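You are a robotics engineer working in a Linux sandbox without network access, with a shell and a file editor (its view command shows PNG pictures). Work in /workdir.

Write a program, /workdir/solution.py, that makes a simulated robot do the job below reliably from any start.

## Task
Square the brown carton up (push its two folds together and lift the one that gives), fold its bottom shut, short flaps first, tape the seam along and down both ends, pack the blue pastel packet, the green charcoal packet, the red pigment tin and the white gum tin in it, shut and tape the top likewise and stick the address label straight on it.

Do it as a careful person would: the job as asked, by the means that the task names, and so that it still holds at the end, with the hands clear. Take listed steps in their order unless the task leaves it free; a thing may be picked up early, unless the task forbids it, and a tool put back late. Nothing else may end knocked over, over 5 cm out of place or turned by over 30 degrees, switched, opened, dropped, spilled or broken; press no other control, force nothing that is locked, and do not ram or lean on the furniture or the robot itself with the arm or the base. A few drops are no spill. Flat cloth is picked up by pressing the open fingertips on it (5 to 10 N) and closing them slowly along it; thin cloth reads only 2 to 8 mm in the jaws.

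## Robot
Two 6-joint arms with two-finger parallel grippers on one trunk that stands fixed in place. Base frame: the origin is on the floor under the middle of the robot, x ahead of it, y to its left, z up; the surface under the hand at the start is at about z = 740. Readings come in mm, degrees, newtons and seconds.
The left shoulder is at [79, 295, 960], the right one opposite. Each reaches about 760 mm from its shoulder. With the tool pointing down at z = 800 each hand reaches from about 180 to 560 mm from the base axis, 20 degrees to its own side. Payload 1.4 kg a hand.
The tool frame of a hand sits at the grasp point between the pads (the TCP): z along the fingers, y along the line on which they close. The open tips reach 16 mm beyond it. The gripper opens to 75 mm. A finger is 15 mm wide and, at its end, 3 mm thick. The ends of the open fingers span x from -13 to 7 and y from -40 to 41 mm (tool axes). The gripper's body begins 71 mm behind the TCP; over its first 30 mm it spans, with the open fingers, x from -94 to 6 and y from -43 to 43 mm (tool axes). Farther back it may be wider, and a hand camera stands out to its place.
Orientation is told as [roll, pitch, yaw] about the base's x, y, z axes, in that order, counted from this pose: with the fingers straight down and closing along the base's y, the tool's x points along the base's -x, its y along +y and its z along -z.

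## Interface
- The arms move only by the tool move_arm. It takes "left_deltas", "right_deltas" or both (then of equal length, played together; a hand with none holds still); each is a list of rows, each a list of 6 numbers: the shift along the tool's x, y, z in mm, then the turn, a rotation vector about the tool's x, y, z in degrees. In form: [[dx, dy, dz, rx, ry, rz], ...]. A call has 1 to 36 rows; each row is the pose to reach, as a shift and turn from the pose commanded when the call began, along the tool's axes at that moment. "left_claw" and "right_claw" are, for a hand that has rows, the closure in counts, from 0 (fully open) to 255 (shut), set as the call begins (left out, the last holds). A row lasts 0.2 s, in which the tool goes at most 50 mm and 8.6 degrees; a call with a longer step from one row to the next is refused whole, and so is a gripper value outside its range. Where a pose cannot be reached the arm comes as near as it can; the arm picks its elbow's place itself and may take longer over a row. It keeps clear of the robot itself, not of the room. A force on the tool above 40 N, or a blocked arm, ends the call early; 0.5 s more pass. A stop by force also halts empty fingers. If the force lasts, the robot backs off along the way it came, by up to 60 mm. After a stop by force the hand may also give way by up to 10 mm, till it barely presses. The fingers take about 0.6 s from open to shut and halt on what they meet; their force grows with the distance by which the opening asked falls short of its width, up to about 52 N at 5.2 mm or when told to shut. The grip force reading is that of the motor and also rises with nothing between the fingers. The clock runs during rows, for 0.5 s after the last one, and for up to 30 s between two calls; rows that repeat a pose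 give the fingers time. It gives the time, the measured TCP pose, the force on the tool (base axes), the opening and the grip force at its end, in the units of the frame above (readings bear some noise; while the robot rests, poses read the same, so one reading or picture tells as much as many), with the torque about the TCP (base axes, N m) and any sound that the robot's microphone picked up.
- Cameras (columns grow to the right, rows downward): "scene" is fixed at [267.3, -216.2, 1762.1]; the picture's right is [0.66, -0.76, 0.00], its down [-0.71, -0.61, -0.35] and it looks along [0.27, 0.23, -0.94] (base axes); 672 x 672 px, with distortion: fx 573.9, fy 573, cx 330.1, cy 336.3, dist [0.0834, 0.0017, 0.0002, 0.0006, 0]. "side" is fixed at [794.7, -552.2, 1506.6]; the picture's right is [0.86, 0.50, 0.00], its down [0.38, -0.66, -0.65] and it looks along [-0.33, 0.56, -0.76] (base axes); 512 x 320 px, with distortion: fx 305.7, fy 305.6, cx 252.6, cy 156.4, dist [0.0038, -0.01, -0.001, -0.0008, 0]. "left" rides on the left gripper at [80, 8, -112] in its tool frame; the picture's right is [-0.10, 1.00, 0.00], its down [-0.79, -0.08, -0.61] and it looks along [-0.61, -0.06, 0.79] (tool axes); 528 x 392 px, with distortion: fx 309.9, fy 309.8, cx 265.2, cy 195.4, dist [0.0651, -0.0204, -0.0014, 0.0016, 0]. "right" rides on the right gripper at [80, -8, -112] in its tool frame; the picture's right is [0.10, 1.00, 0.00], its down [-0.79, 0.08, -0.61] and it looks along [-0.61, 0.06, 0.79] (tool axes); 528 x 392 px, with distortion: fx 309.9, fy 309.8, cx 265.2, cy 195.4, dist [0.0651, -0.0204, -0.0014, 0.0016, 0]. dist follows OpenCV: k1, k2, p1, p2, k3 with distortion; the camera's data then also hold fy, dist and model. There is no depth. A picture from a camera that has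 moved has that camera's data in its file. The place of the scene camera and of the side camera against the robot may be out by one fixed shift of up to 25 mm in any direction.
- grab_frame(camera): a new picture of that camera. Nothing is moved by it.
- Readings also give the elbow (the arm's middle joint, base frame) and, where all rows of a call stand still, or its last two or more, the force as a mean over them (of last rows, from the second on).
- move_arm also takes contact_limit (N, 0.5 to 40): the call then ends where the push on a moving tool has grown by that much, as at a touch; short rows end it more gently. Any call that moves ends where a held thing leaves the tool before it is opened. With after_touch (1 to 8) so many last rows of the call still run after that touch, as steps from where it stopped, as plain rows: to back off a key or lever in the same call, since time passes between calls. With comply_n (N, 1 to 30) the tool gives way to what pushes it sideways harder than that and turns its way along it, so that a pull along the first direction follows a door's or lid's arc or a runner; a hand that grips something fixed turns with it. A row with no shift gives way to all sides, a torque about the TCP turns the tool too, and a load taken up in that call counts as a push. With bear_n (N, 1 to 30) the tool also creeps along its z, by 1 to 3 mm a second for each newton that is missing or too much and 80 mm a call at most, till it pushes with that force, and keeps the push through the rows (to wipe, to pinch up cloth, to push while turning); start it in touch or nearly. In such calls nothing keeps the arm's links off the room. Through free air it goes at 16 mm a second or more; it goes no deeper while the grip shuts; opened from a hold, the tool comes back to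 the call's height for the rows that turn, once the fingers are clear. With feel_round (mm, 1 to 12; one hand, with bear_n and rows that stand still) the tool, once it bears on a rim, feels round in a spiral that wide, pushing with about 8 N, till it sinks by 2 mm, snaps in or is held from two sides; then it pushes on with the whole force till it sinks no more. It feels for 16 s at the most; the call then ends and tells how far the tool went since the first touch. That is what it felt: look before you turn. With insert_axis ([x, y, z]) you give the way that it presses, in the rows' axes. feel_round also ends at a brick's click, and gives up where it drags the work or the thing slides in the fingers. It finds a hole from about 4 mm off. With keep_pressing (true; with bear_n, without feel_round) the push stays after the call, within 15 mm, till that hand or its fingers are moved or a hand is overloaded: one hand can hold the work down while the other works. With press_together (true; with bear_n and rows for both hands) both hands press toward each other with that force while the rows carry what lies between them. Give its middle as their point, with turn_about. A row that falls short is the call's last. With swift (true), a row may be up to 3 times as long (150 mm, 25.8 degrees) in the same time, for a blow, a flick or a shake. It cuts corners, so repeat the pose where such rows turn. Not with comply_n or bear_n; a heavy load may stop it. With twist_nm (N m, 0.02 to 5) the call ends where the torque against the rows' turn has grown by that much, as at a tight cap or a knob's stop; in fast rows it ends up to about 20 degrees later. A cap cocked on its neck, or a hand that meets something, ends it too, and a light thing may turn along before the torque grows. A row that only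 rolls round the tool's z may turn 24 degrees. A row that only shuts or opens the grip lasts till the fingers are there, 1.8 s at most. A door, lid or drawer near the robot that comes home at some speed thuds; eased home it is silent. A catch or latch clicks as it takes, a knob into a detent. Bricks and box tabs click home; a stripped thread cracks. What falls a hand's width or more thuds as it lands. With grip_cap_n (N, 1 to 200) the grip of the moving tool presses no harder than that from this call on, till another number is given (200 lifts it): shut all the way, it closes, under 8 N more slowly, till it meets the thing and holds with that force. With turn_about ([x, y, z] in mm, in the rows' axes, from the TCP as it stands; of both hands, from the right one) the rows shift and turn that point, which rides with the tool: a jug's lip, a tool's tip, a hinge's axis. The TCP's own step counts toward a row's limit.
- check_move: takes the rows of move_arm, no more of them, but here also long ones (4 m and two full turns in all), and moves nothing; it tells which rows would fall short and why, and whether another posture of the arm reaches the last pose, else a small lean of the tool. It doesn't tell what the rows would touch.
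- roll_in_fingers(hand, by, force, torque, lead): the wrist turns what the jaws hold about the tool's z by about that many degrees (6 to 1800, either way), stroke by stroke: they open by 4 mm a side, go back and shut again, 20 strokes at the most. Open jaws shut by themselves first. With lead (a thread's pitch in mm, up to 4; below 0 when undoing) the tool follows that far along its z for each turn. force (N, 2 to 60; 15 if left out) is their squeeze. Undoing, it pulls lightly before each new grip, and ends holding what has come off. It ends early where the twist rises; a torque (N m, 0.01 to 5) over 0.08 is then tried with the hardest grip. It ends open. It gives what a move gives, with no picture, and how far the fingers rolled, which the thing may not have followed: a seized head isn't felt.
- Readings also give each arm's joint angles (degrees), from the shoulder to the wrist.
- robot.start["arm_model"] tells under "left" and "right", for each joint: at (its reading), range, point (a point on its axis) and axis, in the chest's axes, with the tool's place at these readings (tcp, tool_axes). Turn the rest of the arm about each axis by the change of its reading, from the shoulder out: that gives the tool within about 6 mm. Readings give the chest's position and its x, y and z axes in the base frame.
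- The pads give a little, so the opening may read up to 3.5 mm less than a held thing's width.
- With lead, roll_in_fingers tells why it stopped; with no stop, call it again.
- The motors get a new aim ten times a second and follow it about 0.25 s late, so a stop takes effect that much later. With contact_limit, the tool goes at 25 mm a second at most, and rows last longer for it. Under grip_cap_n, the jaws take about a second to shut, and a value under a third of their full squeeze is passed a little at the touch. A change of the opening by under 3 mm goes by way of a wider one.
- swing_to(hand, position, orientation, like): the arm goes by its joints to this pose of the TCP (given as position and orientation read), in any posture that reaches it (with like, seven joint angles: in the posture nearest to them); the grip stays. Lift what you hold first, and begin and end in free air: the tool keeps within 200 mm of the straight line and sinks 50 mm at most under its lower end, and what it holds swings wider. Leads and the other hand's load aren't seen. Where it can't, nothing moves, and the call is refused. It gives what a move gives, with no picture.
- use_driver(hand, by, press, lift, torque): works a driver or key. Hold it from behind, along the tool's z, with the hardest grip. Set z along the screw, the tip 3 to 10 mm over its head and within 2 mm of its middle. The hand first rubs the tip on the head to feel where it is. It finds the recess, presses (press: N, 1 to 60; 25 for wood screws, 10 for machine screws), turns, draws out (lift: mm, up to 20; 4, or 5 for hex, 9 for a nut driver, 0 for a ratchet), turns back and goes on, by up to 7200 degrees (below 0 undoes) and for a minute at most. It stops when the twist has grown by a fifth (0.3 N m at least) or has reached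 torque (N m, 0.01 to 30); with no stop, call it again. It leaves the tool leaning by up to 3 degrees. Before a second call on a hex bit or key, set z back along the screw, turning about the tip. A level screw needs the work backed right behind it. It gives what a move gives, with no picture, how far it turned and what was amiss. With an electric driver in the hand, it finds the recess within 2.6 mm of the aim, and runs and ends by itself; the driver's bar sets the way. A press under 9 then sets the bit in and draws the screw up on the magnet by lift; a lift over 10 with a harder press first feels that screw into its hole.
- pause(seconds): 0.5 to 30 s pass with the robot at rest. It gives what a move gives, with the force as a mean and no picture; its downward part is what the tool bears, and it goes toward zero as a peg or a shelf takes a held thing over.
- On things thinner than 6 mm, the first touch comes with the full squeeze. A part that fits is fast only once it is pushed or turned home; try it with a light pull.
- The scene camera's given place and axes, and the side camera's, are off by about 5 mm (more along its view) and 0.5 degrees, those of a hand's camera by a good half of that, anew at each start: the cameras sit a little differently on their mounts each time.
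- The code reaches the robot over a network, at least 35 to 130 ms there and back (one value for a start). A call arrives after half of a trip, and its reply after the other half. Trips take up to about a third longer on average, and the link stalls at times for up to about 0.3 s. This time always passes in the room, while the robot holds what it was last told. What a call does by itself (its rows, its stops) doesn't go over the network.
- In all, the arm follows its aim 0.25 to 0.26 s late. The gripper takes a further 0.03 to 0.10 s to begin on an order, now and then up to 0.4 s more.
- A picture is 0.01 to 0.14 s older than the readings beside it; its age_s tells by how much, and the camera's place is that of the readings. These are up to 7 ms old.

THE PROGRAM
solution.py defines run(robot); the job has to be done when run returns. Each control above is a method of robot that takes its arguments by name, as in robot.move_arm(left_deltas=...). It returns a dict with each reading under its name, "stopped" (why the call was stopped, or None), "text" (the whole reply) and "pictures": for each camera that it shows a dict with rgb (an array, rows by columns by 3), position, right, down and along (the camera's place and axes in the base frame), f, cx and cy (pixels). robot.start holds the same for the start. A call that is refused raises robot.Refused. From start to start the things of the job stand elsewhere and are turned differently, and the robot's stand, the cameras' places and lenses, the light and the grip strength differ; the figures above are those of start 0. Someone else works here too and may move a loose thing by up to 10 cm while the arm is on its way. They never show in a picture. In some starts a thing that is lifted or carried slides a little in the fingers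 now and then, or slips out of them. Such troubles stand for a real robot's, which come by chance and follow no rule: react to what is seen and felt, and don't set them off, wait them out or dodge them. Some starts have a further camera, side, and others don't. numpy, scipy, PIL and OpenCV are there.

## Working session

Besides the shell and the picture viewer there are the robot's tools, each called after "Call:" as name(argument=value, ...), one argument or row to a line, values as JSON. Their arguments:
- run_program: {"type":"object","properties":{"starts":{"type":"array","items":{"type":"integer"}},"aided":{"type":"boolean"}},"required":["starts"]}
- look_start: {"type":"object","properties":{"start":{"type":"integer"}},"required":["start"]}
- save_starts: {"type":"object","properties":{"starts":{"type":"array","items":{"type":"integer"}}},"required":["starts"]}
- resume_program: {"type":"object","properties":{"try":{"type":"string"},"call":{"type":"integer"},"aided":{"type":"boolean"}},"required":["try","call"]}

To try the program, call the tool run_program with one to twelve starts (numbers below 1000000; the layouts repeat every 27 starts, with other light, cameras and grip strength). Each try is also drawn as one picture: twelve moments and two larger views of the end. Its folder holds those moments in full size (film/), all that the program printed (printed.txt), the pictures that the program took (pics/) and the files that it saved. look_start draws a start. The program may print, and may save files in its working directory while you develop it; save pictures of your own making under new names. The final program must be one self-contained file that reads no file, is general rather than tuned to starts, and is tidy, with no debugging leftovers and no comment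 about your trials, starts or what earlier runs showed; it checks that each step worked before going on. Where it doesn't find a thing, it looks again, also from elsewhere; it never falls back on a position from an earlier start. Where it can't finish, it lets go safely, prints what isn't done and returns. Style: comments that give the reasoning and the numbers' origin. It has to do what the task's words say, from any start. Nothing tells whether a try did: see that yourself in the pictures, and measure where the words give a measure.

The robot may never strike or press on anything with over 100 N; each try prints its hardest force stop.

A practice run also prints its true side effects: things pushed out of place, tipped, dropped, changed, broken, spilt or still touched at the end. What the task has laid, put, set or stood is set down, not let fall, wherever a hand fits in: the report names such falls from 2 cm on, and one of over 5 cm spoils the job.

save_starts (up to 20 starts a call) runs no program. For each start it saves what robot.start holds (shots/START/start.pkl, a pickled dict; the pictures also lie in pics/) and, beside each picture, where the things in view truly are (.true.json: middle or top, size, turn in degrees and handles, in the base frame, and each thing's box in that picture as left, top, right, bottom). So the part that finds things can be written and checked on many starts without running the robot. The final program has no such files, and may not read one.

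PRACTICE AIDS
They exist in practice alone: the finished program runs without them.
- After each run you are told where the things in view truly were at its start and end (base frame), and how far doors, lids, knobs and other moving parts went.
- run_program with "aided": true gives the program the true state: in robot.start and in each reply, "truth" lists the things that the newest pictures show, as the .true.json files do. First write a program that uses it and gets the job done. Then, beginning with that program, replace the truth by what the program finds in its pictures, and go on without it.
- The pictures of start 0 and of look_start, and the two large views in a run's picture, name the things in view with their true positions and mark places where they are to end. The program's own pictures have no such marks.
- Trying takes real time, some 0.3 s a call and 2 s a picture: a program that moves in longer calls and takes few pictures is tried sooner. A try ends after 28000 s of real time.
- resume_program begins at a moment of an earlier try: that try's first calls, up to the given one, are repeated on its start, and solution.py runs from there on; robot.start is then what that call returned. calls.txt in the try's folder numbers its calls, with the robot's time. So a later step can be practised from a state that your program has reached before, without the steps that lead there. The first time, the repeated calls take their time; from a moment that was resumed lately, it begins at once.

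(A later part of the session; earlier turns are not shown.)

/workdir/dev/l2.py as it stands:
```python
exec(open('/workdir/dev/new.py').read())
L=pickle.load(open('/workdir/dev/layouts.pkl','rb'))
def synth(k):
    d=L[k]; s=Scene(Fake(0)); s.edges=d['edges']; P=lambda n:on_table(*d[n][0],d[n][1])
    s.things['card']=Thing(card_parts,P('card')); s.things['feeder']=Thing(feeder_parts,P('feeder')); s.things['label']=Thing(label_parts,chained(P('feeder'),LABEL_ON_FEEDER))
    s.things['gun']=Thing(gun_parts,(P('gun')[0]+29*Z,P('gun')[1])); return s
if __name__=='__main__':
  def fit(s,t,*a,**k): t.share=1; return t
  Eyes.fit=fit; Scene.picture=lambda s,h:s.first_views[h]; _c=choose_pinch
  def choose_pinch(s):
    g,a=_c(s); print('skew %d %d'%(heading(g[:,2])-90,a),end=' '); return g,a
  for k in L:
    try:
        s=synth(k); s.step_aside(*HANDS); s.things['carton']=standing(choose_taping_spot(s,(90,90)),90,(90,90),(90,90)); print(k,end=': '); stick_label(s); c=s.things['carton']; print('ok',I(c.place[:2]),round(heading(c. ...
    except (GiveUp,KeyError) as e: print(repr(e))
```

```bash
cd /workdir && cat src/95_run.py; cat dev/flow.py; grep -aE '!|STOP|heard|checkpoint' runs/071_start51/log.txt | sed -n 1,40p | cut -c1-150
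```

```text
# ---------------------------------------------------------------- the job

def draw_back(scene):
    """End all pushes and raise the hands off the work; turning the shoulders up is possible from any posture."""
    body = scene.body
    with suppress(GiveUp):
        body.move({hand: Goal(*body.pose(hand)) for hand in HANDS}, rows=2)
    for hand in HANDS:
        if hand not in scene.in_hand:
            body.grip(hand, body.opening(hand) + 15)
    body.play({hand: (between(body.q(hand), body.q(hand) - vec(0, 16, -4, 0, 0, 0), 8).clip(*RANGE.T), np.zeros((8, 3)))
               for hand in HANDS})


def recover(scene):
    """After a mishap: put back what the hands still hold, and find what they have lost or may have moved."""
    for hand in [hand for hand in scene.in_hand if not scene.holds(hand)]:
        scene.lost[hand] = scene.in_hand.pop(hand), scene.body.pose(hand)[0]
        scene.body.arms[hand].empty()
    draw_back(scene)
    for hand, held in list(scene.in_hand.items()):
        if held.name == "gun":
            put_gun_back(scene)
        elif held.name in GOODS:
            place, axes = chained(held.thing.pose, held.grasp)
            scene.body.travel({hand: Goal(place + 55 * Z, axes)}, scene.room())
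            set_down(scene, hand, held.thing.pose)
    if scene.carton_doubts:
        find_carton(scene)
    for hand, (held, place) in list(scene.lost.items()):
        areas = [(hand, patch(*spot[:2], 250, 250)) for spot in (place, held.thing.place, place)]
        scene.body.grip(hand, 75)
        scene.hunt(held.name, [], areas + WHOLE_TABLE)
        del scene.lost[hand]


def attempt(scene, step, *details):
    """Do a step, and again after a mishap."""
    for count in range(4):
        try:
            if count:
                recover(scene)
            return step(scene, *details)
        except (GiveUp, scene.body.robot.Refused) as mishap:
            if count == 3:
                raise GiveUp(mishap) from None
            print(f"{mishap}; trying again")


def find_everything(scene):
    scene.things.clear()
    survey(scene)
    choose_places(scene)


def clear_the_table(scene):
    for name in sorted(GOODS, key=lambda name: norm(scene.things[name].place - shoulder("left"))):
        attempt(scene, park, name)


def square_up(scene):
    if scene.things["carton"].shape[CORNER] < 10:
        lay_out(scene)
    if scene.things["carton"].shape[CORNER] < 82:
        press_open(scene, 142)
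        if see_carton(scene, 15, 8, 0).shape[CORNER] < 82:
            raise GiveUp("the carton sprang back")


def stand_carton(scene):
    if scene.things["carton"].build is lying_carton_parts:
        stand_up(scene)
        if see_carton(scene, 15).build is lying_carton_parts:
            raise GiveUp("the carton did not stay standing")


def fold_flaps(scene, creasing, least):
    crease(scene, creasing)
    if see_carton(scene).shape[TOP][list(creasing.flaps.values())].min() < least:
        raise GiveUp("a flap sprang back")


def fold_short_flaps(scene):
    slide_to(scene, scene.folding_spot, 100 if scene.turned_over else 45)
    fold_flaps(scene, SHORT, 70)


def fold_long_flaps(scene):
    slide_to(scene, scene.taping_spots[scene.turned_over], 20)
    fold_flaps(scene, LONG, 35)


def tape_shut(scene):
    slide_to(scene, scene.taping_spots[scene.turned_over], 35)
    tape_seam(scene)
    flaps = see_carton(scene, flaps=4).shape[TOP]
    if flaps[::2].min() < 70 or not all(tape_shows(scene, hand) for hand in HANDS):
        raise GiveUp("the tape does not show all along the seam and down both ends")
    scene.things["carton"].shape[TOP] = 90


def pack_goods(scene):
    for name in GOODS:
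        if name not in scene.packed:
            slide_to(scene, scene.packing_spot, 25 if scene.packed else 15)
            attempt(scene, pack, name)


def return_gun(scene):
    shift_gun(scene, tuple(part[None] for part in scene.gun_home), 0)


JOB = [("find the things", find_everything), ("clear the table", clear_the_table), ("square the carton up", square_up),
       ("stand the carton up", stand_carton), ("fold the short bottom flaps", fold_short_flaps),
       ("fold the long bottom flaps", fold_long_flaps), ("tape the bottom", tape_shut), ("turn the carton over", turn_over),
       ("pack the goods", pack_goods), ("fold the short top flaps", fold_short_flaps),
       ("fold the long top flaps", fold_long_flaps), ("tape the top", tape_shut), ("put the gun back", return_gun),
       ("lay the label on", lay_label), ("press the label on", press_label)]


def run(robot):
    scene = Scene(robot)
    for count, (_, step) in enumerate(JOB):
        try:
            attempt(scene, step)
        except GiveUp as mishap:
            print(f"Gave up, as {mishap}.  Not done: " + ", ".join(name for name, _ in JOB[count:]) + ".")
            with suppress(GiveUp, robot.Refused):
                recover(scene)
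            return
    with suppress(GiveUp, robot.Refused):
        scene.step_aside(*HANDS)
for n in('draw_near','shift_good','drag','press_open','crease','carry_carton','ready_gun','take_gun','put_gun','pack','recover','find_carton','take_label','tape_seam'): traced(n)
WATCH[0]=('roll',)
_ag=Body.agree
def agree(s,h):
    a=s.q(h); _ag(s,h); log('agree',h,s.drives[h].sure,s.q(h)-a,s.q(h)-s.drives[h].aim)
Body.agree=agree
_al=Body.allowed
def allowed(s,h,g):
    r=_al(s,h,g); log('allowed',r,s.q('left').round()); return r
Body.allowed=allowed
def lt():
    t=TRUTH.get('address label'); c,R,_=ctruth()
    if not t or c is None: return None
    U=rz(heading(R[:,0])); return 'label',I((t['centre']-c)@U),'yaw',round(wrap(t['yaw']-heading(R[:,0]),180)),'tilt',t['tilt'],t['foot_top_z'],round(NOW[0]-t['t'])
def stages(scene,upto=99):
    for k,(name,f) in enumerate(JOB[:upto]):
        if k>=getattr(scene,'done',0):
            attempt(scene,f); scene.done=k+1; checkpoint(scene,'%02d'%k); pr(scene.body,name,[])
    log(lt())
_ts=tape_shows
def tape_shows(s,h):
    r=_ts(s,h); log('tape_shows',h,r); return r
60.0 == checkpoint 00
141.6 ! shift_good the white tin was no longer in its place
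178.1 == checkpoint 01
236.6 == checkpoint 02
264.8 == checkpoint 03
308.3 STOP None [('right hand out of reach, approached as far as the arm can', 'row 13 (row 13: the arm would meet the other arm; short by 10.0 mm and
311.9 == checkpoint 04
384.7 == checkpoint 05
467.4 heard rip
469.5 heard rip
472.9 heard rip
472.9 ! tape_seam the roller is not on the seam
483.6 heard snap
584.9 heard rip
586.9 heard rip
590.4 heard rip
594.4 heard rip, rip, rip
612.2 heard rip
614.0 heard rip
616.4 heard rip
619.6 heard rip
621.2 heard rip
622.9 heard snap
679.1 == checkpoint 06
772.3 == checkpoint 07
967.6 == checkpoint 08
1011.3 == checkpoint 09
1075.3 == checkpoint 10
1131.1 heard rip
1133.3 heard rip
1136.7 heard rip
1140.7 heard rip, rip, rip
1160.8 heard rip
1162.6 heard rip
1164.9 heard rip
1166.6 heard rip
1173.2 heard snap
1230.3 == checkpoint 11
1257.7 == checkpoint 12
1376.2 == checkpoint 13
```

```bash
cd /workdir && cat src/70_goods.py src/90_packing.py src/65_places.py
```

```text
# ---------------------------------------------------------------- sliding things over the table

# Of cardboard or tin on the table, as the hands feel it.
TABLE_FRICTION = 0.4


def drag_ways(scene, name, tips, target):
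    """For each hand, the places and orientations of its fingertips as they slide a thing to the target pose."""
    thing, ways = scene.things[name], {}
    poses = list(zip(*poses_between(thing.pose, target, 3)))
    for hand, tip in tips.items():
        places = [carried(pose, tip)[0] for pose in poses]
        rooms = [scene.parts(name) + thing.build(pose, thing.shape) for pose in poses]
        if len(tips) == 2:
            for room, place, pose in zip(rooms, places, poses):
                far = carried(pose, tips[other(hand)])[0]
                room.append(fence((place + far) / 2, far - place))
        ways[hand] = list(zip(places, steer(scene.body.arms[hand], places, map(Room, rooms), [cone(-Z, 70)] * 3)))
    return ways


def drag(scene, name, tips, target, press):
    """Slide a thing to the target pose by shut fingertips that press on it at tips (its own axes)."""
    body, ways = scene.body, drag_ways(scene, name, tips, target)
    above = {hand: Goal(way[0][0] + 45 * Z, way[0][1]) for hand, way in ways.items()}
    body.travel({**dict.fromkeys(HANDS, ASIDE), **above}, scene.room(), dict.fromkeys(tips, 75))
    before = scene.things[name].pose
    if not scene.confirm(name, *tips):
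        raise GiveUp(f"the {name} was no longer in its place")
    shift = scene.things[name].place - before[0]
    body.move({hand: Goal(way[0][0] + shift + 15 * Z) for hand, way in ways.items()}, dict.fromkeys(tips, 0), rows=5)
    body.settle(*tips)
    body.move({hand: [Goal(way[0][0] + shift + 3 * Z), Goal(way[0][0] + shift, None, -press * Z)]
               for hand, way in ways.items()}, rows=3)
    pushes = {hand: TABLE_FRICTION * (press + 0.7) * unit(way[-1][0] - way[0][0] + 1e-6) - press * Z
              for hand, way in ways.items()}
    body.move({hand: [Goal(way[0][0] + shift, None, pushes[hand]), *[Goal(*key, pushes[hand]) for key in way[1:]],
                      Goal(*way[-1], -press * Z)] for hand, way in ways.items()}, step=8, rows=3)
    # The lean of the soft arms is taken back before they lift, or they would flick the thing on.
    ends = {hand: body.pose(hand)[0] for hand in tips}
    body.move({hand: [Goal(ends[hand], None, -press * Z), Goal(ends[hand] + 4 * Z), Goal(ends[hand] + 50 * Z)]
               for hand in tips}, rows=2)
    moved = np.mean([ends[hand] - way[-1][0] for hand, way in ways.items()], 0) * vec(1, 1, 0)
    scene.things[name] = Thing(scene.things[name].build, (target[0] + moved, target[1]), scene.things[name].shape)
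    for hand in tips:
        body.grip(hand, 75)
    scene.confirm(name, *tips)


# ---------------------------------------------------------------- handling the goods

# Firm enough for things of about 1 N, and a good deal less than the jaws' full squeeze on a cardboard packet.
GOODS_GRIP = 22


def extent(name):
    """Length, width and height of one of the goods."""
    return 2 * resting(GOODS[name]).parts()[0].shape.half


def foot(name):
    """Points round the foot of one of the goods, in its own axes."""
    ring = rz(np.arange(0, 360, 22.5))[:, :, 0]
    return (ring if "tin" in name else ring / np.abs(ring).max(1)[:, None]) * extent(name) / 2


def grasps(name):
    """Poses of the fingertips on one of the goods (own axes), and the hand's lean in each."""
    yaw, lean = grid(np.arange(0, 360, 5 if "tin" in name else 180), np.arange(-60, 61, 3))
    axes, (c, s), height = rz(yaw) @ about(1, lean) @ DOWN, cs(np.abs(lean)), extent(name)[2]
    # The ends of the pads are to lie on the sides, over the middle, with the tips 5 mm clear of the table.
    # At a great lean the camera comes down to the table, and the grasp has to be higher.
    level = np.max([0 * s + height - 26, 5 + 7 * s, np.minimum(82 * s - 136 * c + 38, height - 6)], 0)
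    return (9 * axes[:, :, 2] * vec(1, 1, 0) + np.outer(level, Z), axes), np.abs(lean)


def jaws_for(name):
    return min(75, extent(name)[1] + 24)


def grasp_merits(scene, hand, name, pose=None):
    poses, lean = grasps(name)
    places, axes = chained(pose or scene.things[name].pose, poses)
    scores = [ease(scene.body.arms[hand], places + up * Z, axes, scene.room(name), jaws_for(name)) for up in (0, 55)]
    return np.min(scores, 0) - (lean / 45) ** 2


def take(scene, hand, name, suits=0):
    """Pick one of the goods up with the best grasp that suits what follows.  Gives the grasp."""
    body, poses = scene.body, grasps(name)[0]
    k = best_of(grasp_merits(scene, hand, name) + suits, f"take the {name}")
    grasp = poses[0][k], poses[1][k]
    place, axes = chained(scene.things[name].pose, grasp)
    body.travel({other(hand): ASIDE, hand: Goal(place + 55 * Z, axes)}, scene.room(), {hand: jaws_for(name)})
    place, axes = scene.hover(name, hand, grasp, 55)
    body.move({hand: Goal(place + 38 * Z, axes)}, rows=2)
    body.settle(hand)
    body.move({hand: Goal(place)}, step=9)
    body.grip(hand, 0, rows=5, grip_cap_n=GOODS_GRIP)
    scene.in_hand[hand] = Held(name, scene.things.pop(name), grasp, extent(name)[1])
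    outline = np.vstack([foot(name), foot(name) + extent(name)[2] * Z])
    body.arms[hand].held = np.c_[carried(inverse(grasp), outline) + TIP, np.ones(len(outline))]
    body.move({hand: Goal(place + 16 * Z)}, step=8)
    scene.check_hold(hand)
    return grasp


def set_down(scene, hand, pose):
    """Lower what the hand holds to the pose, let it go and draw the fingers up clear of it."""
    body, held = scene.body, scene.in_hand[hand]
    place, axes = chained(pose, held.grasp)
    body.move({hand: Goal(place + 12 * Z, axes)}, step=15)
    body.settle(hand)
    body.move({hand: Goal(place - Z, axes, -Z)}, step=5)
    scene.check_hold(hand)
    body.grip(hand, held.width + 12)
    body.arms[hand].empty()
    scene.things[scene.in_hand.pop(hand).name] = Thing(held.thing.build, pose)
    body.move({hand: Goal(place + 45 * Z)}, step=12)


def parking_merit(scene, name, pose):
    """Above 0 where one of the goods is out of the carton's way and the left hand can take it from straight above."""
    points = carried(pose, foot(name))
    from_things = free_plan([corners_of(part) for part in scene.parts(name, "carton")])(points).min(-1)
    from_zones = free_plan(carton_zones(scene), scene.edges)(points).min(-1)
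    reach = norm((pose[0] - shoulder("left"))[..., :2])
    # The upright hand has to get down beside the open carton.  That can wait till the first goods are out of the way.
    hand = carried(pose, foot(name) * (52 / extent(name)[0] * 2 if "tin" in name else vec(210, 96, 0) / extent(name)))
    beside = free_plan([carried(scene.packing_spot, FOOTPRINT)])(hand).min(-1).clip(min=0 if scene.turned_over else 21)
    return np.min([(from_things - 16) / 20, (from_zones - 18) / 20, (beside - 20) / 20, (470 - reach) / 30, (reach - 250) / 30], 0)


def shift_good(scene, hand, name):
    """Carry one of the goods to a parking place or, with the right hand, to where the left one can take over."""
    body, arm = scene.body, scene.body.arms[hand]
    grasp = take(scene, hand, name)
    poses = on_table(*grid(np.arange(220, 640, 10.0), np.arange(-50, 520, 10.0), np.arange(0, 360, 15.0)))
    if hand == "left":
        # Filling the table from its left edge leaves the most room for the others.
        spare, liking = parking_merit(scene, name, poses), poses[0][:, 1] / 400
    else:
        gap = free_plan([corners_of(part) for part in scene.parts(name)], scene.edges)
        spare = (gap(carried(poses, foot(name))).min(-1) - 10) / 20
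        liking = -norm((poses[0] - shoulder("left"))[:, :2]).clip(min=470) / 60
    places, axes = chained(poses, grasp)
    q, margin = arm.joints(places, axes)
    merit = np.where((spare > 0) & (margin > 2), 2 * spare.clip(max=1) + liking, -np.inf)
    merit -= np.abs(q - body.q(hand)).max(1) / 150
    best = np.argsort(-merit)[:1500]
    held, arm.held = arm.held, NOTHING
    scores = merit[best] + np.min([ease(arm, places[best] + up * Z, axes[best], scene.room(name), jaws_for(name))
                                   for up in (0, 45)], 0)
    arm.held = held
    k = best[best_of(scores, f"put the {name} aside")]
    body.carry_low(hand, Goal(places[k], axes[k]), scene.room(name))
    set_down(scene, hand, (poses[0][k], poses[1][k]))


def draw_near(scene, name):
    """Slide one of the goods by the shortest clear line to where a hand can grasp it."""
    thing = scene.things[name]
    gap = free_plan([corners_of(part) for part in scene.parts(name)], scene.edges)
    now = gap(carried(thing.pose, foot(name))).min()
    for length, hand, bend in zip(*grid(np.arange(30, 200, 20), HANDS, [0, 25, -25, 50, -50, 80, -80])):
        way = rz(heading(shoulder(hand) - thing.place) + bend)[:, 0]
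        target, short = (thing.place + length * way, thing.axes), (thing.place + (length - 15) * way, thing.axes)
        if (gap(carried(poses_between(thing.pose, target, 12), foot(name))).min() > min(now - 3, 12)
                and min(grasp_merits(scene, hand, name, pose).max() for pose in (target, short)) > -2.5):
            # Pressed well behind its middle, a tin is further from tipping forward.
            tips = {hand: (extent(name)[2] * Z - 10 * way @ thing.axes)[None]}
            try:
                drag_ways(scene, name, tips, target)
            except GiveUp:
                continue
            return drag(scene, name, tips, target, 4.5)
    raise GiveUp(f"the {name} is out of reach")


def park(scene, name):
    """See that one of the goods lies ready for packing, out of the carton's way."""
    for _ in range(4):
        if parking_merit(scene, name, scene.things[name].pose) > -0.25:
            return
        # What the right hand takes has to be picked up once more, so the left one may strain a little further.
        merits = [grasp_merits(scene, hand, name).max() - 1.0 * (hand == "right") for hand in HANDS]
        if np.isfinite(merits).any():
            shift_good(scene, HANDS[np.argmax(merits)], name)
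        else:
            draw_near(scene, name)
    raise GiveUp(f"the {name} could not be put aside")


# ---------------------------------------------------------------- packing

def turn_over(scene):
    """Stand the carton on its taped bottom at the packing spot, in two quarter turns."""
    while scene.things["carton"].axes[2, 2] > -0.5:
        slide_to(scene, scene.packing_spot, 40)
        carry_carton(scene, quarter_turn(scene.things["carton"], scene.packing_spot), 10)
        # Should it have toppled on, it lies on its next face, about that face's width further ahead.
        turned = scene.things["carton"]
        ahead = turned.place + 140 * scene.packing_spot[1][:, 1], scene.packing_spot[1]
        scene.carton_doubts.append(Thing(turned.build, quarter_turn(turned, ahead)[-1], turned.shape))
        see_carton(scene, 10, 0, 0)
    carton = scene.things["carton"]
    spot = on_table(*carton.place[:2], heading(carton.axes[:, 0]))
    scene.things["carton"] = standing(spot, 180 - carton.shape[CORNER], (90, 90), (0, 0))
    scene.turned_over = True


# How far across the carton each of the goods goes, and on what.  The gripper is 86 mm wide and 200 mm long, so it
# only gets down near the middle; the ends have to stay empty anyway, for the short flaps to be creased.
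PACKING = {"blue packet": (33, None), "green packet": (-31, None),
           "red tin": (33, "blue packet"), "white tin": (-31, "green packet")}


def packed_pose(scene, name, grasp):
    """The pose of one of the goods in the carton, as the upright hand puts it there."""
    across, under = PACKING[name]
    place = vec(4, across, BOARD - HEIGHT / 2)
    if under:
        place[1:] = np.clip(scene.packed[under][1], across - 5, across + 5), place[2] + extent(under)[2]
    axes = DOWN @ grasp[1].T
    return chained(scene.things["carton"].pose, (place - (foot(name) @ axes.T)[:, 2].min() * Z, axes))


def way_in(arm, place, axes):
    """Goals from over the flaps down to a pose in the carton.  High up, the hand has to lean in order to reach."""
    top, way = TABLE + HEIGHT + FLAP + 55, []
    leans = turn(np.cross(place - shoulder(arm.hand), Z), np.arange(0, 36, 1.5)) @ axes
    for level in np.linspace(top, place[2] + 45, 4):
        margins = arm.joints(vec(*place[:2], level), leans)[1]
        way.append(Goal(vec(*place[:2], level), leans[np.argmax(np.minimum(margins, 3))]))
    return way


def pack(scene, name):
    """Put one of the goods down in the open carton."""
    body, arm, lean = scene.body, scene.body.arms["left"], grasps(name)[1]
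    park(scene, name)
    grasp = take(scene, "left", name, np.where(lean < 10, -(lean / 5) ** 2, -np.inf))
    body.move({"left": Goal(body.aim("left").place + 35 * Z)})
    body.travel({"left": way_in(arm, *chained(packed_pose(scene, name, grasp), grasp))[0]}, scene.room())
    scene.check_hold("left")
    see_carton(scene, 4, 0, 3, ("left",), from_here=True)
    pose = packed_pose(scene, name, grasp)
    way = way_in(arm, *chained(pose, grasp))
    body.travel({"left": way[0]}, scene.room())
    body.move({"left": way[1]}, step=15)
    body.settle("left")
    body.move({"left": way[2:]}, step=15)
    set_down(scene, "left", pose)
    body.move({"left": way[::-1]}, step=20)
    thing = scene.things.pop(name)
    found = scene.eyes.fit(thing, [scene.picture("left")], np.r_[5, 5, 4, 0, 0, 4 * ("packet" in name)])
    scene.packed[name] = carried(inverse(scene.things["carton"].pose), found.place)[0]


# ---------------------------------------------------------------- where to work

def free_plan(outlines, edges=(0, 1000)):
    """A function that tells how far points are from the convex hulls of the outlines and from the table's edges."""
    free = ((PLAN[..., 0] > edges[0]) & (PLAN[..., 1] < edges[1])).astype(np.uint8)
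    for points in outlines:
        cv2.fillConvexPoly(free, cv2.convexHull(((points - PLAN[0, 0])[:, 1::-1] / CELL).round().astype(np.int32)), 0)
    distances = CELL * cv2.distanceTransform(free, cv2.DIST_L2, 5)

    def gap(points):
        cells = ((points - PLAN[0, 0])[..., :2] / CELL).round().astype(int).clip(0, np.array(free.shape) - 1)
        return distances[cells[..., 0], cells[..., 1]]
    return gap


def on_table(x, y, yaw):
    return np.stack(np.broadcast_arrays(x, y, TABLE), -1), rz(yaw)


def carried(pose, points):
    return pose[0][..., None, :] + points @ transposed(pose[1])


# The outline of the flat carton, and of that with room for a fingertip beside each fold.
FLAT_OUTLINE = vec(*[(x, y, 0) for x in np.linspace(-120, 290, 18) for y in (-137, 137)],
                   *[(x, y, 0) for x in (-120, 290) for y in np.linspace(-137, 137, 12)])
SQUARING_OUTLINE = np.vstack([FLAT_OUTLINE, [(x, y, 0) for x in (-175, 325) for y in (-40, 0, 40)]])
FOOTPRINT = block(-124, 124, -89, 89, 0, 1).corners


def squaring_merit(scene, poses):
    """How well the flat carton lies for both hands, and so that the right one can get at its bottom flaps after."""
    (x, y, _), yaw = poses[0].T, heading(poses[1][:, :, 0].T)
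    others, arms = scene.parts("carton", *GOODS), scene.body.arms
    model = Thing(lying_carton_parts, (ORIGIN, np.eye(3)), SOUGHT["carton"][0].shape)
    clear = free_plan([corners_of(part) for part in others])(carried(poses, SQUARING_OUTLINE)).min(-1)
    # Leaning outward, a gripper's body comes down low beside the carton.
    hands = np.min([ease(arms[hand], *chained(poses, fold_goal(model, hand, angle, out=out)[:2]), Room(others), touching=True)
                    for hand in HANDS for angle, out in ((0, 17), (0, 0), (85, 0))], 0)
    starts = [[part[0] for part in swing_up(squared(model), model.pose, along, 40)] for along in (-30, 0, 30)]
    lifting = np.max([ease(arms["right"], *chained(poses, start), Room(others)) for start in starts], 0)
    return (np.minimum(clear - 22, 0) / 10 + np.minimum(x - max(430, scene.edges[0] + 75), 0) / 25
            + hands.clip(min=-6) + lifting.clip(min=-3)
            - ((x - 440) / 70) ** 2 - ((y + 70) / 75) ** 2 - ((yaw + 88) / 14) ** 2)


def choose_places(scene):
    """Where the carton is squared, folded and taped, and where the left hand can reach down into it."""
    spots = on_table(*grid(np.arange(380, 500, 6.0), np.arange(-160, 30, 8.0), np.arange(-100, -69, 3.0)))
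    k = np.argmax(squaring_merit(scene, spots))
    scene.squaring_spot = spots[0][k], spots[1][k]
    scene.taping_spots = [choose_taping_spot(scene, lower) for lower in ((0, 0), (90, 90))]
    # Pointing straight down, the left hand reaches 470 mm from its shoulder; its end wall lies 120 mm nearer.
    x = max(390, scene.edges[0] + 92)
    scene.packing_spot, scene.folding_spot = (on_table(x, 300 - np.sqrt(max(0, reach ** 2 - (x - 60) ** 2)), -90)
                                              for reach in (450, 520))


def carton_zones(scene):
    """The parts of the table that the carton is going to pass over."""
    squaring = np.vstack([carried(pose, SQUARING_OUTLINE) for pose in (scene.squaring_spot, scene.things["carton"].pose)])
    spots = scene.folding_spot, scene.packing_spot, *scene.taping_spots
    working = np.vstack([carried(pose, FOOTPRINT) for pose in spots])
    return [squaring, working] if scene.things["carton"].build is lying_carton_parts else [working]
```

```bash
cd /workdir && cat dev/new.py | head -60; cat dev/t3.py; cat dev/t14.py; cat dev/g8.py | head -60
```

```text
import glob,pickle,json,time,sys,os
RESUME={}; NOLOG=1
for f_ in sorted(glob.glob('/workdir/src/*.py'))+['/workdir/dev/harness.py']: exec(compile(open(f_).read(),f_,'exec'))
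np.set_printoptions(precision=2,suppress=True,linewidth=170)
def log(*a): print(*a)
def cam_of(p):
    U,_,V=np.linalg.svd(np.array([p['right'],p['down'],p['along']]).T); return np.array(p['position'],float),U@V
def draw(view,m,scale=1):
    im=np.ascontiguousarray(view.rgb[...,::-1]).copy(); im[~view.free]=im[~view.free]*.6+np.array([60,0,0])
    im=cv2.resize(im,None,fx=scale,fy=scale,interpolation=cv2.INTER_CUBIC)
    if m is not None:
        for p,v in zip(*m.points): cv2.circle(im,tuple(((p+.5)*scale-.5).round().astype(int)),1,(0,255,0) if v>.4 else (0,0,255),-1)
        cv2.putText(im,'%.2f'%m.share,(5,20),0,.6,(0,255,255),2)
    return im
def sheet(ims,cols,name='v/a.png',w=None):
    if w: ims=[cv2.resize(i,(w,int(w*i.shape[0]/i.shape[1])),interpolation=cv2.INTER_AREA) for i in ims]
    ims=ims+[0*ims[0]]*(-len(ims)%cols); cv2.imwrite('/workdir/'+name,np.vstack([np.hstack(ims[i:i+cols]) for i in range(0,len(ims),cols)]))
def ori(o): return Rotation.from_euler('xyz',o,degrees=True).as_matrix()@DOWN
def load36(k,arms):
    d=pickle.load(open(f'/workdir/runs/036_start{k}/data.pkl','rb'))
    V=[View(e['pic'],arms[e['h']],np.array(e['r'][e['h']+'_joint angles'])[JOINTS],75) for e in d['D']]
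    return V,{t['name']:t for e in [d['start']]+[e['g'] for e in d['D']] for t in e['truth']}
def ck(run,stage,robot=None):
    return loads(open(sorted(glob.glob(f'/workdir/runs/{run}/ck_{stage}_*.bin'),key=lambda s:float(s.split('_')[-1][:-4]))[-1],'rb').read(),robot)
def saved(run): return loads(open(f'/workdir/runs/{run}/views.bin','rb').read())
class Fake:
    """ideal robot without a world, for trying the planning"""
    Refused=RuntimeError
    def __init__(s,k=0,start=None):
        s.start=start or pickle.load(open(f'/workdir/shots/{k}/start.pkl','rb')); s.r=dict(s.start,stopped=None); s.t=0
        s.cmd={h:np.array(s.start[h+'_joint angles'])[JOINTS] for h in HANDS}; s.trace=[]
    def move_arm(s,**k):
        for h in HANDS:
            if h+'_deltas' in k:
                rows=np.array(k[h+'_deltas']); n=len(rows); c=nominal_chain(h,s.cmd[h]); P=stepped((c.place,c.axes),rows)
                s.cmd[h]=q=nominal_joints(h,P[0][-1],P[1][-1])[0]; s.r[h+'_joint angles']=np.insert(q,2,0)
            if h+'_claw' in k: s.r[h+'_opening']=75*(1-k[h+'_claw']/255)
        s.t+=.2*n+.6; return dict(s.r)
    def check_move(s,**k): return {'text':''}
    def swing_to(s,**k): return dict(s.r)
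    def pause(s,seconds): s.t+=seconds; return dict(s.r)
    def grab_frame(s,camera): return s.start
def crop(v,cam,c,r,S=420,m=None):
    px,d=v.project(cam,np.array(c,float)); h=r*v.focal[0]/d
    M=np.array([[S/2/h,0,S/2-px[0]*S/2/h],[0,S/2/h,S/2-px[1]*S/2/h]])
    im=cv2.warpAffine(np.ascontiguousarray(v.rgb[...,::-1]),M,(S,S),flags=cv2.INTER_CUBIC)
    if m is not None:
        for p,w in zip(*m.points): cv2.circle(im,tuple((M[:,:2]@p+M[:,2]).round().astype(int)),2,(0,255,0) if w>.4 else (255,0,255),-1)
        cv2.putText(im,'%.2f'%m.share,(5,20),0,.6,(0,255,255),2)
    return im
def load37(k):
    V,T=saved(f'037_start{k}'); arms={h:Arm(h) for h in HANDS}; E=Eyes(arms)
    arms['left'].errors,arms['right'].errors,E.cov=pickle.load(open(f'/workdir/dev/cal{k}.pkl','rb')); return V,T,E
__name__='x'; exec(open('/workdir/dev/l2.py').read())
def info(s,spot,lower):
    c=standing(spot,90,lower,(90,90)); s.things['carton']=c; g=holding_gun(s.body.arms['right'],TAPING_GRASP)
    m=[g.joints(*roller_goal(c.pose,k,TAPING_GRASP)[:2]) for k in (RollerKey(170,105,-2,0,0),RollerKey(175,60,-15,0,0),*FIRST_HALF,*SECOND_HALF,CUT,CLEAR)]
    h='ok' if next(side_holds(s,TAPING_GRASP),None) else 'NONE'
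    return I([*spot[0][:2],heading(spot[1][:,0])])+' m '+I([x[1] for x in m])+' '+h
import multiprocessing as mp
def one(k):
    s=synth(k); s.things.pop('gun'); o=[]
    for lower in ((0,0),(90,90)):
        try: o.append(info(s,choose_taping_spot(s,lower),lower))
        except GiveUp as e: o.append(str(e))
    s=synth(k); s.things['carton']=resting(lying_carton_parts,0,[2]+[0]*8)
    spots = on_table(*grid(np.arange(380, 500, 6.0), np.arange(-160, 30, 8.0), np.arange(-100, -69, 3.0)))
    m=squaring_merit(s,spots); i=m.argmax()
    print(k,round(s.edges[0]),' | '.join(o),'| sq',I([*spots[0][i][:2],heading(spots[1][i][:,0])]),'%.1f'%m[i],flush=True)
for k in L: one(k)
exec(open('/workdir/dev/new.py').read())
s=ck('071_start27','00',Fake(0)); V,T=saved('071_start27')
o=[loads(b) for t,n,b in V if 360<t<366][-1]; s.things=o[3]; name='white tin'; s.things[name]=Thing(GOODS[name],(vec(746.5,81.8,740),np.eye(3)))
thing=s.things[name]; print({k:v.place.round() for k,v in s.things.items()},heading(s.things['card'].axes[:,0]))
gap = free_plan([corners_of(part) for part in s.parts(name)], s.edges); print('now',gap(carried(thing.pose, foot(name))).min())
a=s.body.arms['left']; ax=cone(-Z,90,40000)[0]
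for tip in (vec(-10,3,36),vec(-15,5,36)):
    p=thing.place+tip; q,m=a.joints(p,ax); e=ease(a,p,ax,s.room(),touching=True); ok=np.isfinite(e); print((m>1).sum(),ok.sum(),e.max(),np.degrees(np.arccos(-ax[ok,2,2])).round()[:20],np.degrees(np.arccos(-ax[m>1,2,2])).min())
for length in (50,70,90,110,130,150,190):
  for bend in (0,25,-25,50,-50):
    way = rz(heading(shoulder('left') - thing.place) + bend)[:, 0]; target=(thing.place + length * way, thing.axes)
    print(length,bend,gap(carried(poses_between(thing.pose, target, 12), foot(name))).min().round(),grasp_merits(s,'left',name,target).max().round(1),end=' | ')
  print()
__name__='x'; exec(open('/workdir/dev/l2.py').read())
# whole job on an ideal robot
def fit(s,t,*a,**k): t.share=1; return t
Eyes.fit=fit; Scene.picture=lambda s,h:s.first_views[h]; Scene.holds=lambda s,h:True; log=lambda *a:None
_q=Body.q; Body.q=lambda s,h:s.drives[h].aim if hasattr(s,'drives') else _q(s,h); tape_shows=lambda *a:True
def dry(k,run):
    f=Fake(k); s=ck(run,'00',f)
    for h in HANDS: f.cmd[h]=s.body.drives[h].sent
    f.r=dict(s.body.reply); s.in_hand={}; s.lost={}; Drive.sure=True; Thing.faint=False; s.carton_doubts=[]; s.packed={}; choose_places(s)
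    global stand_up; _m=Fake.move_arm
    def mv(s,**k):
        r=_m(s,**k)
        for h in HANDS: r[h+'_opening']=max(r[h+'_opening'],2)
        return r
    Fake.move_arm=mv
    for name,step in JOB[1:]:
        t=time.time(); attempt(s,step); print(name,round(f.t),round(time.time()-t),end='; ')
    return s
s=dry(0,'064_start21'); s.carton_doubts=[s.things['carton']]; recover(s)
```

```bash
cd /workdir && cat src/60_scene.py src/55_choosing.py
```

```text
# ---------------------------------------------------------------- looking

# Joint angles at which an arm waits out of the way, over its own end of the table.
ASIDE = vec(-50, -12, 95, 55, 90, 0)
ORIENTATIONS = cone(-Z, 95, 13000)[0]


def patch(x, y, depth, breadth):
    """A grid of points on the table."""
    return vec(*[(x + i * depth / 2, y + j * breadth / 2, TABLE + 20) for i in (-1, 0, 1) for j in (-1, -0.3, 0.3, 1)])


# Until the things are found, the hands keep out of all the space that they might fill.
UNKNOWN_ROOM = Room([fixed(block(150, 1200, -900, 900, 0, 810)), fixed(block(500, 1200, -300, 500, 0, 830)),
                     fixed(block(640, 1200, -900, 900, 0, 1020))])
CARTON_AREA, GUN_AREA, CARD_AREA = patch(430, -200, 330, 520), patch(450, -530, 380, 200), patch(720, -260, 160, 640)
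NEAR_GOODS_AREA, FAR_GOODS_AREA = patch(400, 170, 320, 520), patch(620, 100, 300, 460)
WHOLE_TABLE = [("left", NEAR_GOODS_AREA), ("left", FAR_GOODS_AREA), ("right", CARTON_AREA), ("right", GUN_AREA)]


def resting(build, height=0, shape=()):
    return Thing(build, ((TABLE + height) * Z, np.eye(3)), shape)


# What is searched for: a sample of the thing, and the headings that it may have.
SOUGHT = {"carton": (resting(lying_carton_parts, 0, [FLAT_CORNER] + [0] * 8), np.arange(-150, -29, 4)),
          "gun": (resting(gun_parts, GUN_HEIGHT), np.arange(-60, 90, 5)),
          "label": (resting(label_parts, 75), np.arange(-175, 0, 6)),
          **{name: (resting(build), np.arange(0, 180, 10) if "packet" in name else [0]) for name, build in GOODS.items()}}


def sliding(thing, shift, turn):
    """The spread of a thing that can only slide and turn on the table."""
    return np.r_[shift, shift, 0, 0, 0, turn, np.zeros(len(thing.shape))]


# A thing in the fingers: its name, the thing as it lay before, the fingertips' pose on it and the width between them.
Held = namedtuple("Held", "name thing grasp width")


class Scene:
    """The robot and all that it knows of the table."""

    def __init__(self, robot):
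        self.body = Body(robot)
        self.eyes = Eyes(self.body.arms)
        self.things = {}
        self.turned_over = False
        self.packed = {}            # the goods that are in the carton, with their places in its axes
        self.in_hand = {}           # for each hand that holds a thing, the Held
        self.lost = {}              # for each hand that has lost a thing, the Held and where the hand was
        self.carton_doubts = []     # other states in which the carton may be, if the present step goes wrong
        self.gun_home = None        # the pose in which the gun lay when it was first taken
        self.dabbing = None         # the right hand's axes for pressing on the label
        self.edges = None           # x of the table's front edge, y of its left edge
        self.rng = np.random.default_rng(0)
        self.first_views = {hand: self.view_of(hand, robot.start) for hand in HANDS}

    def parts(self, *without):
        return [part for name, thing in self.things.items() if name not in without for part in thing.parts()]

    def room(self, *without):
        return Room(self.parts(*without))

    def view_of(self, hand, reply):
        body = self.body
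        # The other arm is masked out, but not what it holds.
        bare = copy(body.arms[other(hand)])
        bare.held = NOTHING
        return View(reply["pictures"][hand], body.arms[hand], body.q(hand), body.opening(hand), bare.balls(body.q(other(hand))))

    def picture(self, hand):
        return self.view_of(hand, self.body.robot.grab_frame(camera=hand))

    def vantage(self, hand, points, room, distances=(230, 420), unlike=()):
        """A free posture, not far off, from which the camera sees the points, and differently from earlier views."""
        body, lens, n = self.body, copy(self.first_views[hand]), len(ORIENTATIONS)
        lens.free = lens.hand_mask(body.opening(hand) + 5) == 0
        arm, axes = body.arms[hand], ORIENTATIONS @ MOUNT[hand][1]
        # The lower half of the picture is mostly filled by the fingers.
        sight = apply(axes, unit(self.rng.uniform((-0.3, -0.4, 1), (0.3, -0.05, 1), (n, 3))))
        eye = points.mean(0) - sight * self.rng.uniform(*distances, (n, 1))
        q, margin = arm.joints(eye + apply(ORIENTATIONS, arm.point - MOUNT[hand][0]), ORIENTATIONS)
        q, eye, axes, sight = (a[(margin > 4) & (sight[:, 2] < -0.45)] for a in (q, eye, axes, sight))
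        seen = lens.shows(*lens.project((ORIGIN, np.eye(3)), (points - eye[:, None]) @ axes))
        merit = -0.5 * sight[:, 2] - np.abs(q - body.drives[hand].aim).max(1) / 250
        if unlike:
            merit += np.min([norm(sight - unit(points.mean(0) - self.eyes.camera(view)[0])).clip(max=0.7)
                             + (norm((q - view.q)[:, :5]) / 60 + 2 * (view.hand != hand)).clip(max=1.3)
                             for view in unlike], 0)
        free = body.gap_function(hand, room, body.drives[other(hand)].aim)
        others = body.arms[other(hand)].balls(body.q(other(hand)))
        best = np.argsort(-merit - 3 * seen.mean(1))[:500]
        best = best[free(q[best]) > 30][:120]
        if not len(best):
            raise GiveUp(f"the {hand} hand finds no place to look from")
        rays = points[:, None] + np.linspace(0.12, 0.9, 14)[:, None] * (eye[best, None, None] - points[:, None])
        clear = (room.gaps(rays, 0).min(-1) > 6) & (ball_gap((rays, np.zeros(14)), others) > 10)
        return q[best[np.argmax(merit[best] + 3 * (seen[best] & clear).mean(1))]]

    def look(self, hand, points, room=None, **wishes):
        room = room or self.room()
        for tries_left in (2, 1, 0):
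            try:
                self.body.travel({hand: self.vantage(hand, points, room, **wishes)}, room)
                return self.picture(hand)
            except GiveUp:
                if not tries_left:
                    raise

    def holds(self, hand):
        # The pads give, so the opening reads up to 3.5 mm less than the width.
        return -7 < self.body.opening(hand) - self.in_hand[hand].width < 4

    def check_hold(self, hand):
        if not self.holds(hand):
            raise GiveUp(f"the {self.in_hand[hand].name} is not in the fingers")

    def hover(self, name, hand, grasp, height):
        """Bring the open hand to so high over a grasp of a thing, till its camera agrees to within a few mm."""
        for _ in range(4):
            before = self.things[name]
            if not self.confirm(name, hand):
                raise GiveUp(f"the {name} was no longer in its place")
            place, axes = chained(self.things[name].pose, grasp)
            if norm(self.things[name].place - before.place) < 5 and self.things[name].share > 0.55:
                break
            self.body.move({hand: Goal(place + height * Z, axes)}, rows=2)
        return place, axes

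    def step_aside(self, *hands):
        self.body.travel({hand: ASIDE for hand in hands}, self.room())

    def search(self, name, views, learn=False, spread=(7, 5)):
        """Search the whole table for a thing, and note where it is.  False if the views do not show it."""
        sample, yaws = SOUGHT[name]
        spread = sliding(sample, spread[0], spread[1] * (len(yaws) > 1))
        for guess, score in candidates(self.eyes, views, sample, yaws, self.edges, self.parts(name)):
            found = self.eyes.fit(guess, views, spread, learn) if score > 0.3 else guess
            # The plainer its colours stand out, the more of its outline may be hidden.
            if found.share + score / 5 > 0.58:
                self.things[name] = found
                return True
        return False

    def hunt(self, name, views, areas, room=None, **wishes):
        """Search the views for a thing, then further ones of the (hand, area)s till it shows."""
        for hand, area in [*areas, (None, None)]:
            if views and self.search(name, views, **wishes):
                return
            if hand:
                self.body.travel({other(hand): ASIDE}, room or self.room())
                views.append(self.look(hand, area, room, distances=(280, 480), unlike=views))
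        raise GiveUp(f"the {name} was not found")

    def confirm(self, name, *hands):
        """Take a thing's place anew from where the hands are.  False if it had to be looked for from elsewhere."""
        old, views = self.things[name], [self.picture(hand) for hand in hands]
        # Half of a straight outline still fits after a shift along it; of a round one, hardly any does.
        least = 0.25 if old.faint else 0.38 if "tin" in name else 0.5
        found = self.eyes.fit(old, views, sliding(old, 5, 4 * (len(SOUGHT[name][1]) > 1)), least=0.8 * least)
        if found.share > least and norm(found.place - old.place) < 14:
            self.things[name], found.faint = found, old.faint
            return True
        corners = outline_of(old)
        around = patch(*corners.mean(0)[:2], *(np.ptp(corners, axis=0)[:2] + 160))
        views.append(self.look(hands[-1], around, unlike=views))
        self.hunt(name, views, [(hands[0], around), *WHOLE_TABLE])
        self.things[name].faint = norm(self.things[name].place - old.place) < 14
        return False


def survey(scene):
    """Find everything, from postures that differ enough to tell the arms' errors as well."""
    views = list(scene.first_views.values())
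    for hand, areas in (("right", [CARTON_AREA] * 3 + [FAR_GOODS_AREA, CARTON_AREA, CARTON_AREA, GUN_AREA, GUN_AREA]),
                        ("left", [NEAR_GOODS_AREA, FAR_GOODS_AREA] * 2 + [CARTON_AREA] * 4)):
        scene.body.travel({other(hand): ASIDE}, UNKNOWN_ROOM)
        for area in areas:
            views.append(scene.look(hand, area, UNKNOWN_ROOM, distances=(330, 520), unlike=views))
    interpret(scene, views)


def find_card(scene, views):
    """The instruction card, which is only an obstacle.  Sunlight can look as white, so the back right alone is searched."""
    back_right, yaws = (scene.edges[0] + 330, 80), np.arange(-111, -68, 3)
    for hand in (*HANDS[::-1], None):
        feet = candidates(scene.eyes, views, resting(card_foot_parts), yaws, back_right, scene.parts(), 6)
        fits = [scene.eyes.fit(Thing(card_face_parts, foot.pose), views, sliding(foot, 20, 3), least=0.3) for foot, _ in feet]
        found = max(fits, key=lambda fit: fit.share)
        if found.share > 0.38 or not hand:
            return Thing(card_parts, found.pose)
        scene.body.travel({other(hand): ASIDE}, UNKNOWN_ROOM)
        views.append(scene.look(hand, CARD_AREA, UNKNOWN_ROOM, distances=(330, 520), unlike=views))


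def interpret(scene, views):
    eyes, things = scene.eyes, scene.things
    # The flat carton is large enough to be found while the cameras' poses are still some degrees off.
    scene.edges = table_edges(eyes, views)[0] + 15, 600
    scene.hunt("carton", views, [("left", CARTON_AREA), ("right", CARTON_AREA)], UNKNOWN_ROOM, learn=True, spread=(20, 5))
    scene.edges = table_edges(eyes, views)
    scene.hunt("gun", views, [("right", GUN_AREA)] * 2, UNKNOWN_ROOM, learn=True)
    things["card"] = find_card(scene, views)
    elsewhere = [("left", FAR_GOODS_AREA), ("left", NEAR_GOODS_AREA), ("right", FAR_GOODS_AREA), ("right", CARTON_AREA)]
    scene.hunt("label", views, elsewhere, UNKNOWN_ROOM, learn=True)
    things["feeder"] = Thing(feeder_parts, chained(things["label"].pose, inverse(LABEL_ON_FEEDER)))
    for name in GOODS:
        scene.hunt(name, views, elsewhere, UNKNOWN_ROOM)
    things["carton"] = eyes.fit(things["carton"], views, sliding(things["carton"], 5, 2))


# ---------------------------------------------------------------- choosing postures

def cone(direction, spread, count=9000):
    """Orientations whose fingers point within so many degrees of a direction, and a liking that is -1 at the rim."""
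    share, round_it, roll = np.random.default_rng(0).random((3, count))
    return axes_from(direction, vec(1, 2, 3)) @ rz(360 * round_it) @ about(0, spread * share ** 0.5) @ rz(360 * roll), -share


def grid(*values):
    return [a.ravel() for a in np.meshgrid(*values, indexing="ij")]


def ease(arm, places, axes, room, opening=0, touching=False):
    """How well the arm takes poses: 0 at best, down to -2 near its limits or the room, and -inf beyond them."""
    q, margin = arm.joints(places, axes)
    able = margin > 1
    centres, radii = arm.balls(q[able], opening)
    # The hand is placed by its tip, so more clearance is wanted the farther a part is from that.
    wanted = np.minimum(1 + 0.06 * norm(centres - arm.pose(q[able])[0][:, None]), 12)
    spare = (room.gaps(centres, radii) / wanted)[:, touching * TIP_BALLS:].min(-1) - 1
    score = np.full(margin.shape, -np.inf)
    score[able] = np.where(spare > 0, np.minimum(margin[able] / 10, 1) + np.minimum(spare, 1) - 2, -np.inf)
    return score


def best_of(scores, what):
    if not np.isfinite(scores).any():
        raise GiveUp(f"no posture was found to {what}")
    return np.unravel_index(np.argmax(scores), np.shape(scores))


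def steer(arm, places, rooms, cones):
    """Orientations, as steady as may be, in which the shut fingertips alone touch each of the places in turn."""
    layers = []
    for place, room, (choices, liking) in zip(places, rooms, cones):
        score = ease(arm, place, choices, room, touching=True) + liking
        best_of(score, f"bring the {arm.hand} fingertips to {place.round()}")
        kept = np.argsort(-score)[:min(900, np.isfinite(score).sum())]
        # A turn of 10 degrees between two places, of the tool or of the wrist's joints, weighs as much as 0.3 of ease.
        marks = np.c_[2 * choices[kept].reshape(-1, 9), arm.joints(place, choices[kept])[0][:, 3:] / 45]
        total, source = score[kept], None
        if layers:
            before = layers[-1]
            steps = before[2][:, None] - cdist(before[1], marks, "sqeuclidean")
            total, source = total + steps.max(0), steps.argmax(0)
        layers.append((choices[kept], marks, total, source))
    k, way = np.argmax(layers[-1][2]), []
    for kept, _, _, source in layers[::-1]:
        way.insert(0, kept[k])
        k = None if source is None else source[k]
    return way


def fence(place, away):
    """A wall through the place that keeps a hand from going the given (level) way, where the other hand works."""
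    return Part(block(0, 200, -150, 150, -500, 600), (place, rz(heading(away))), None)
```

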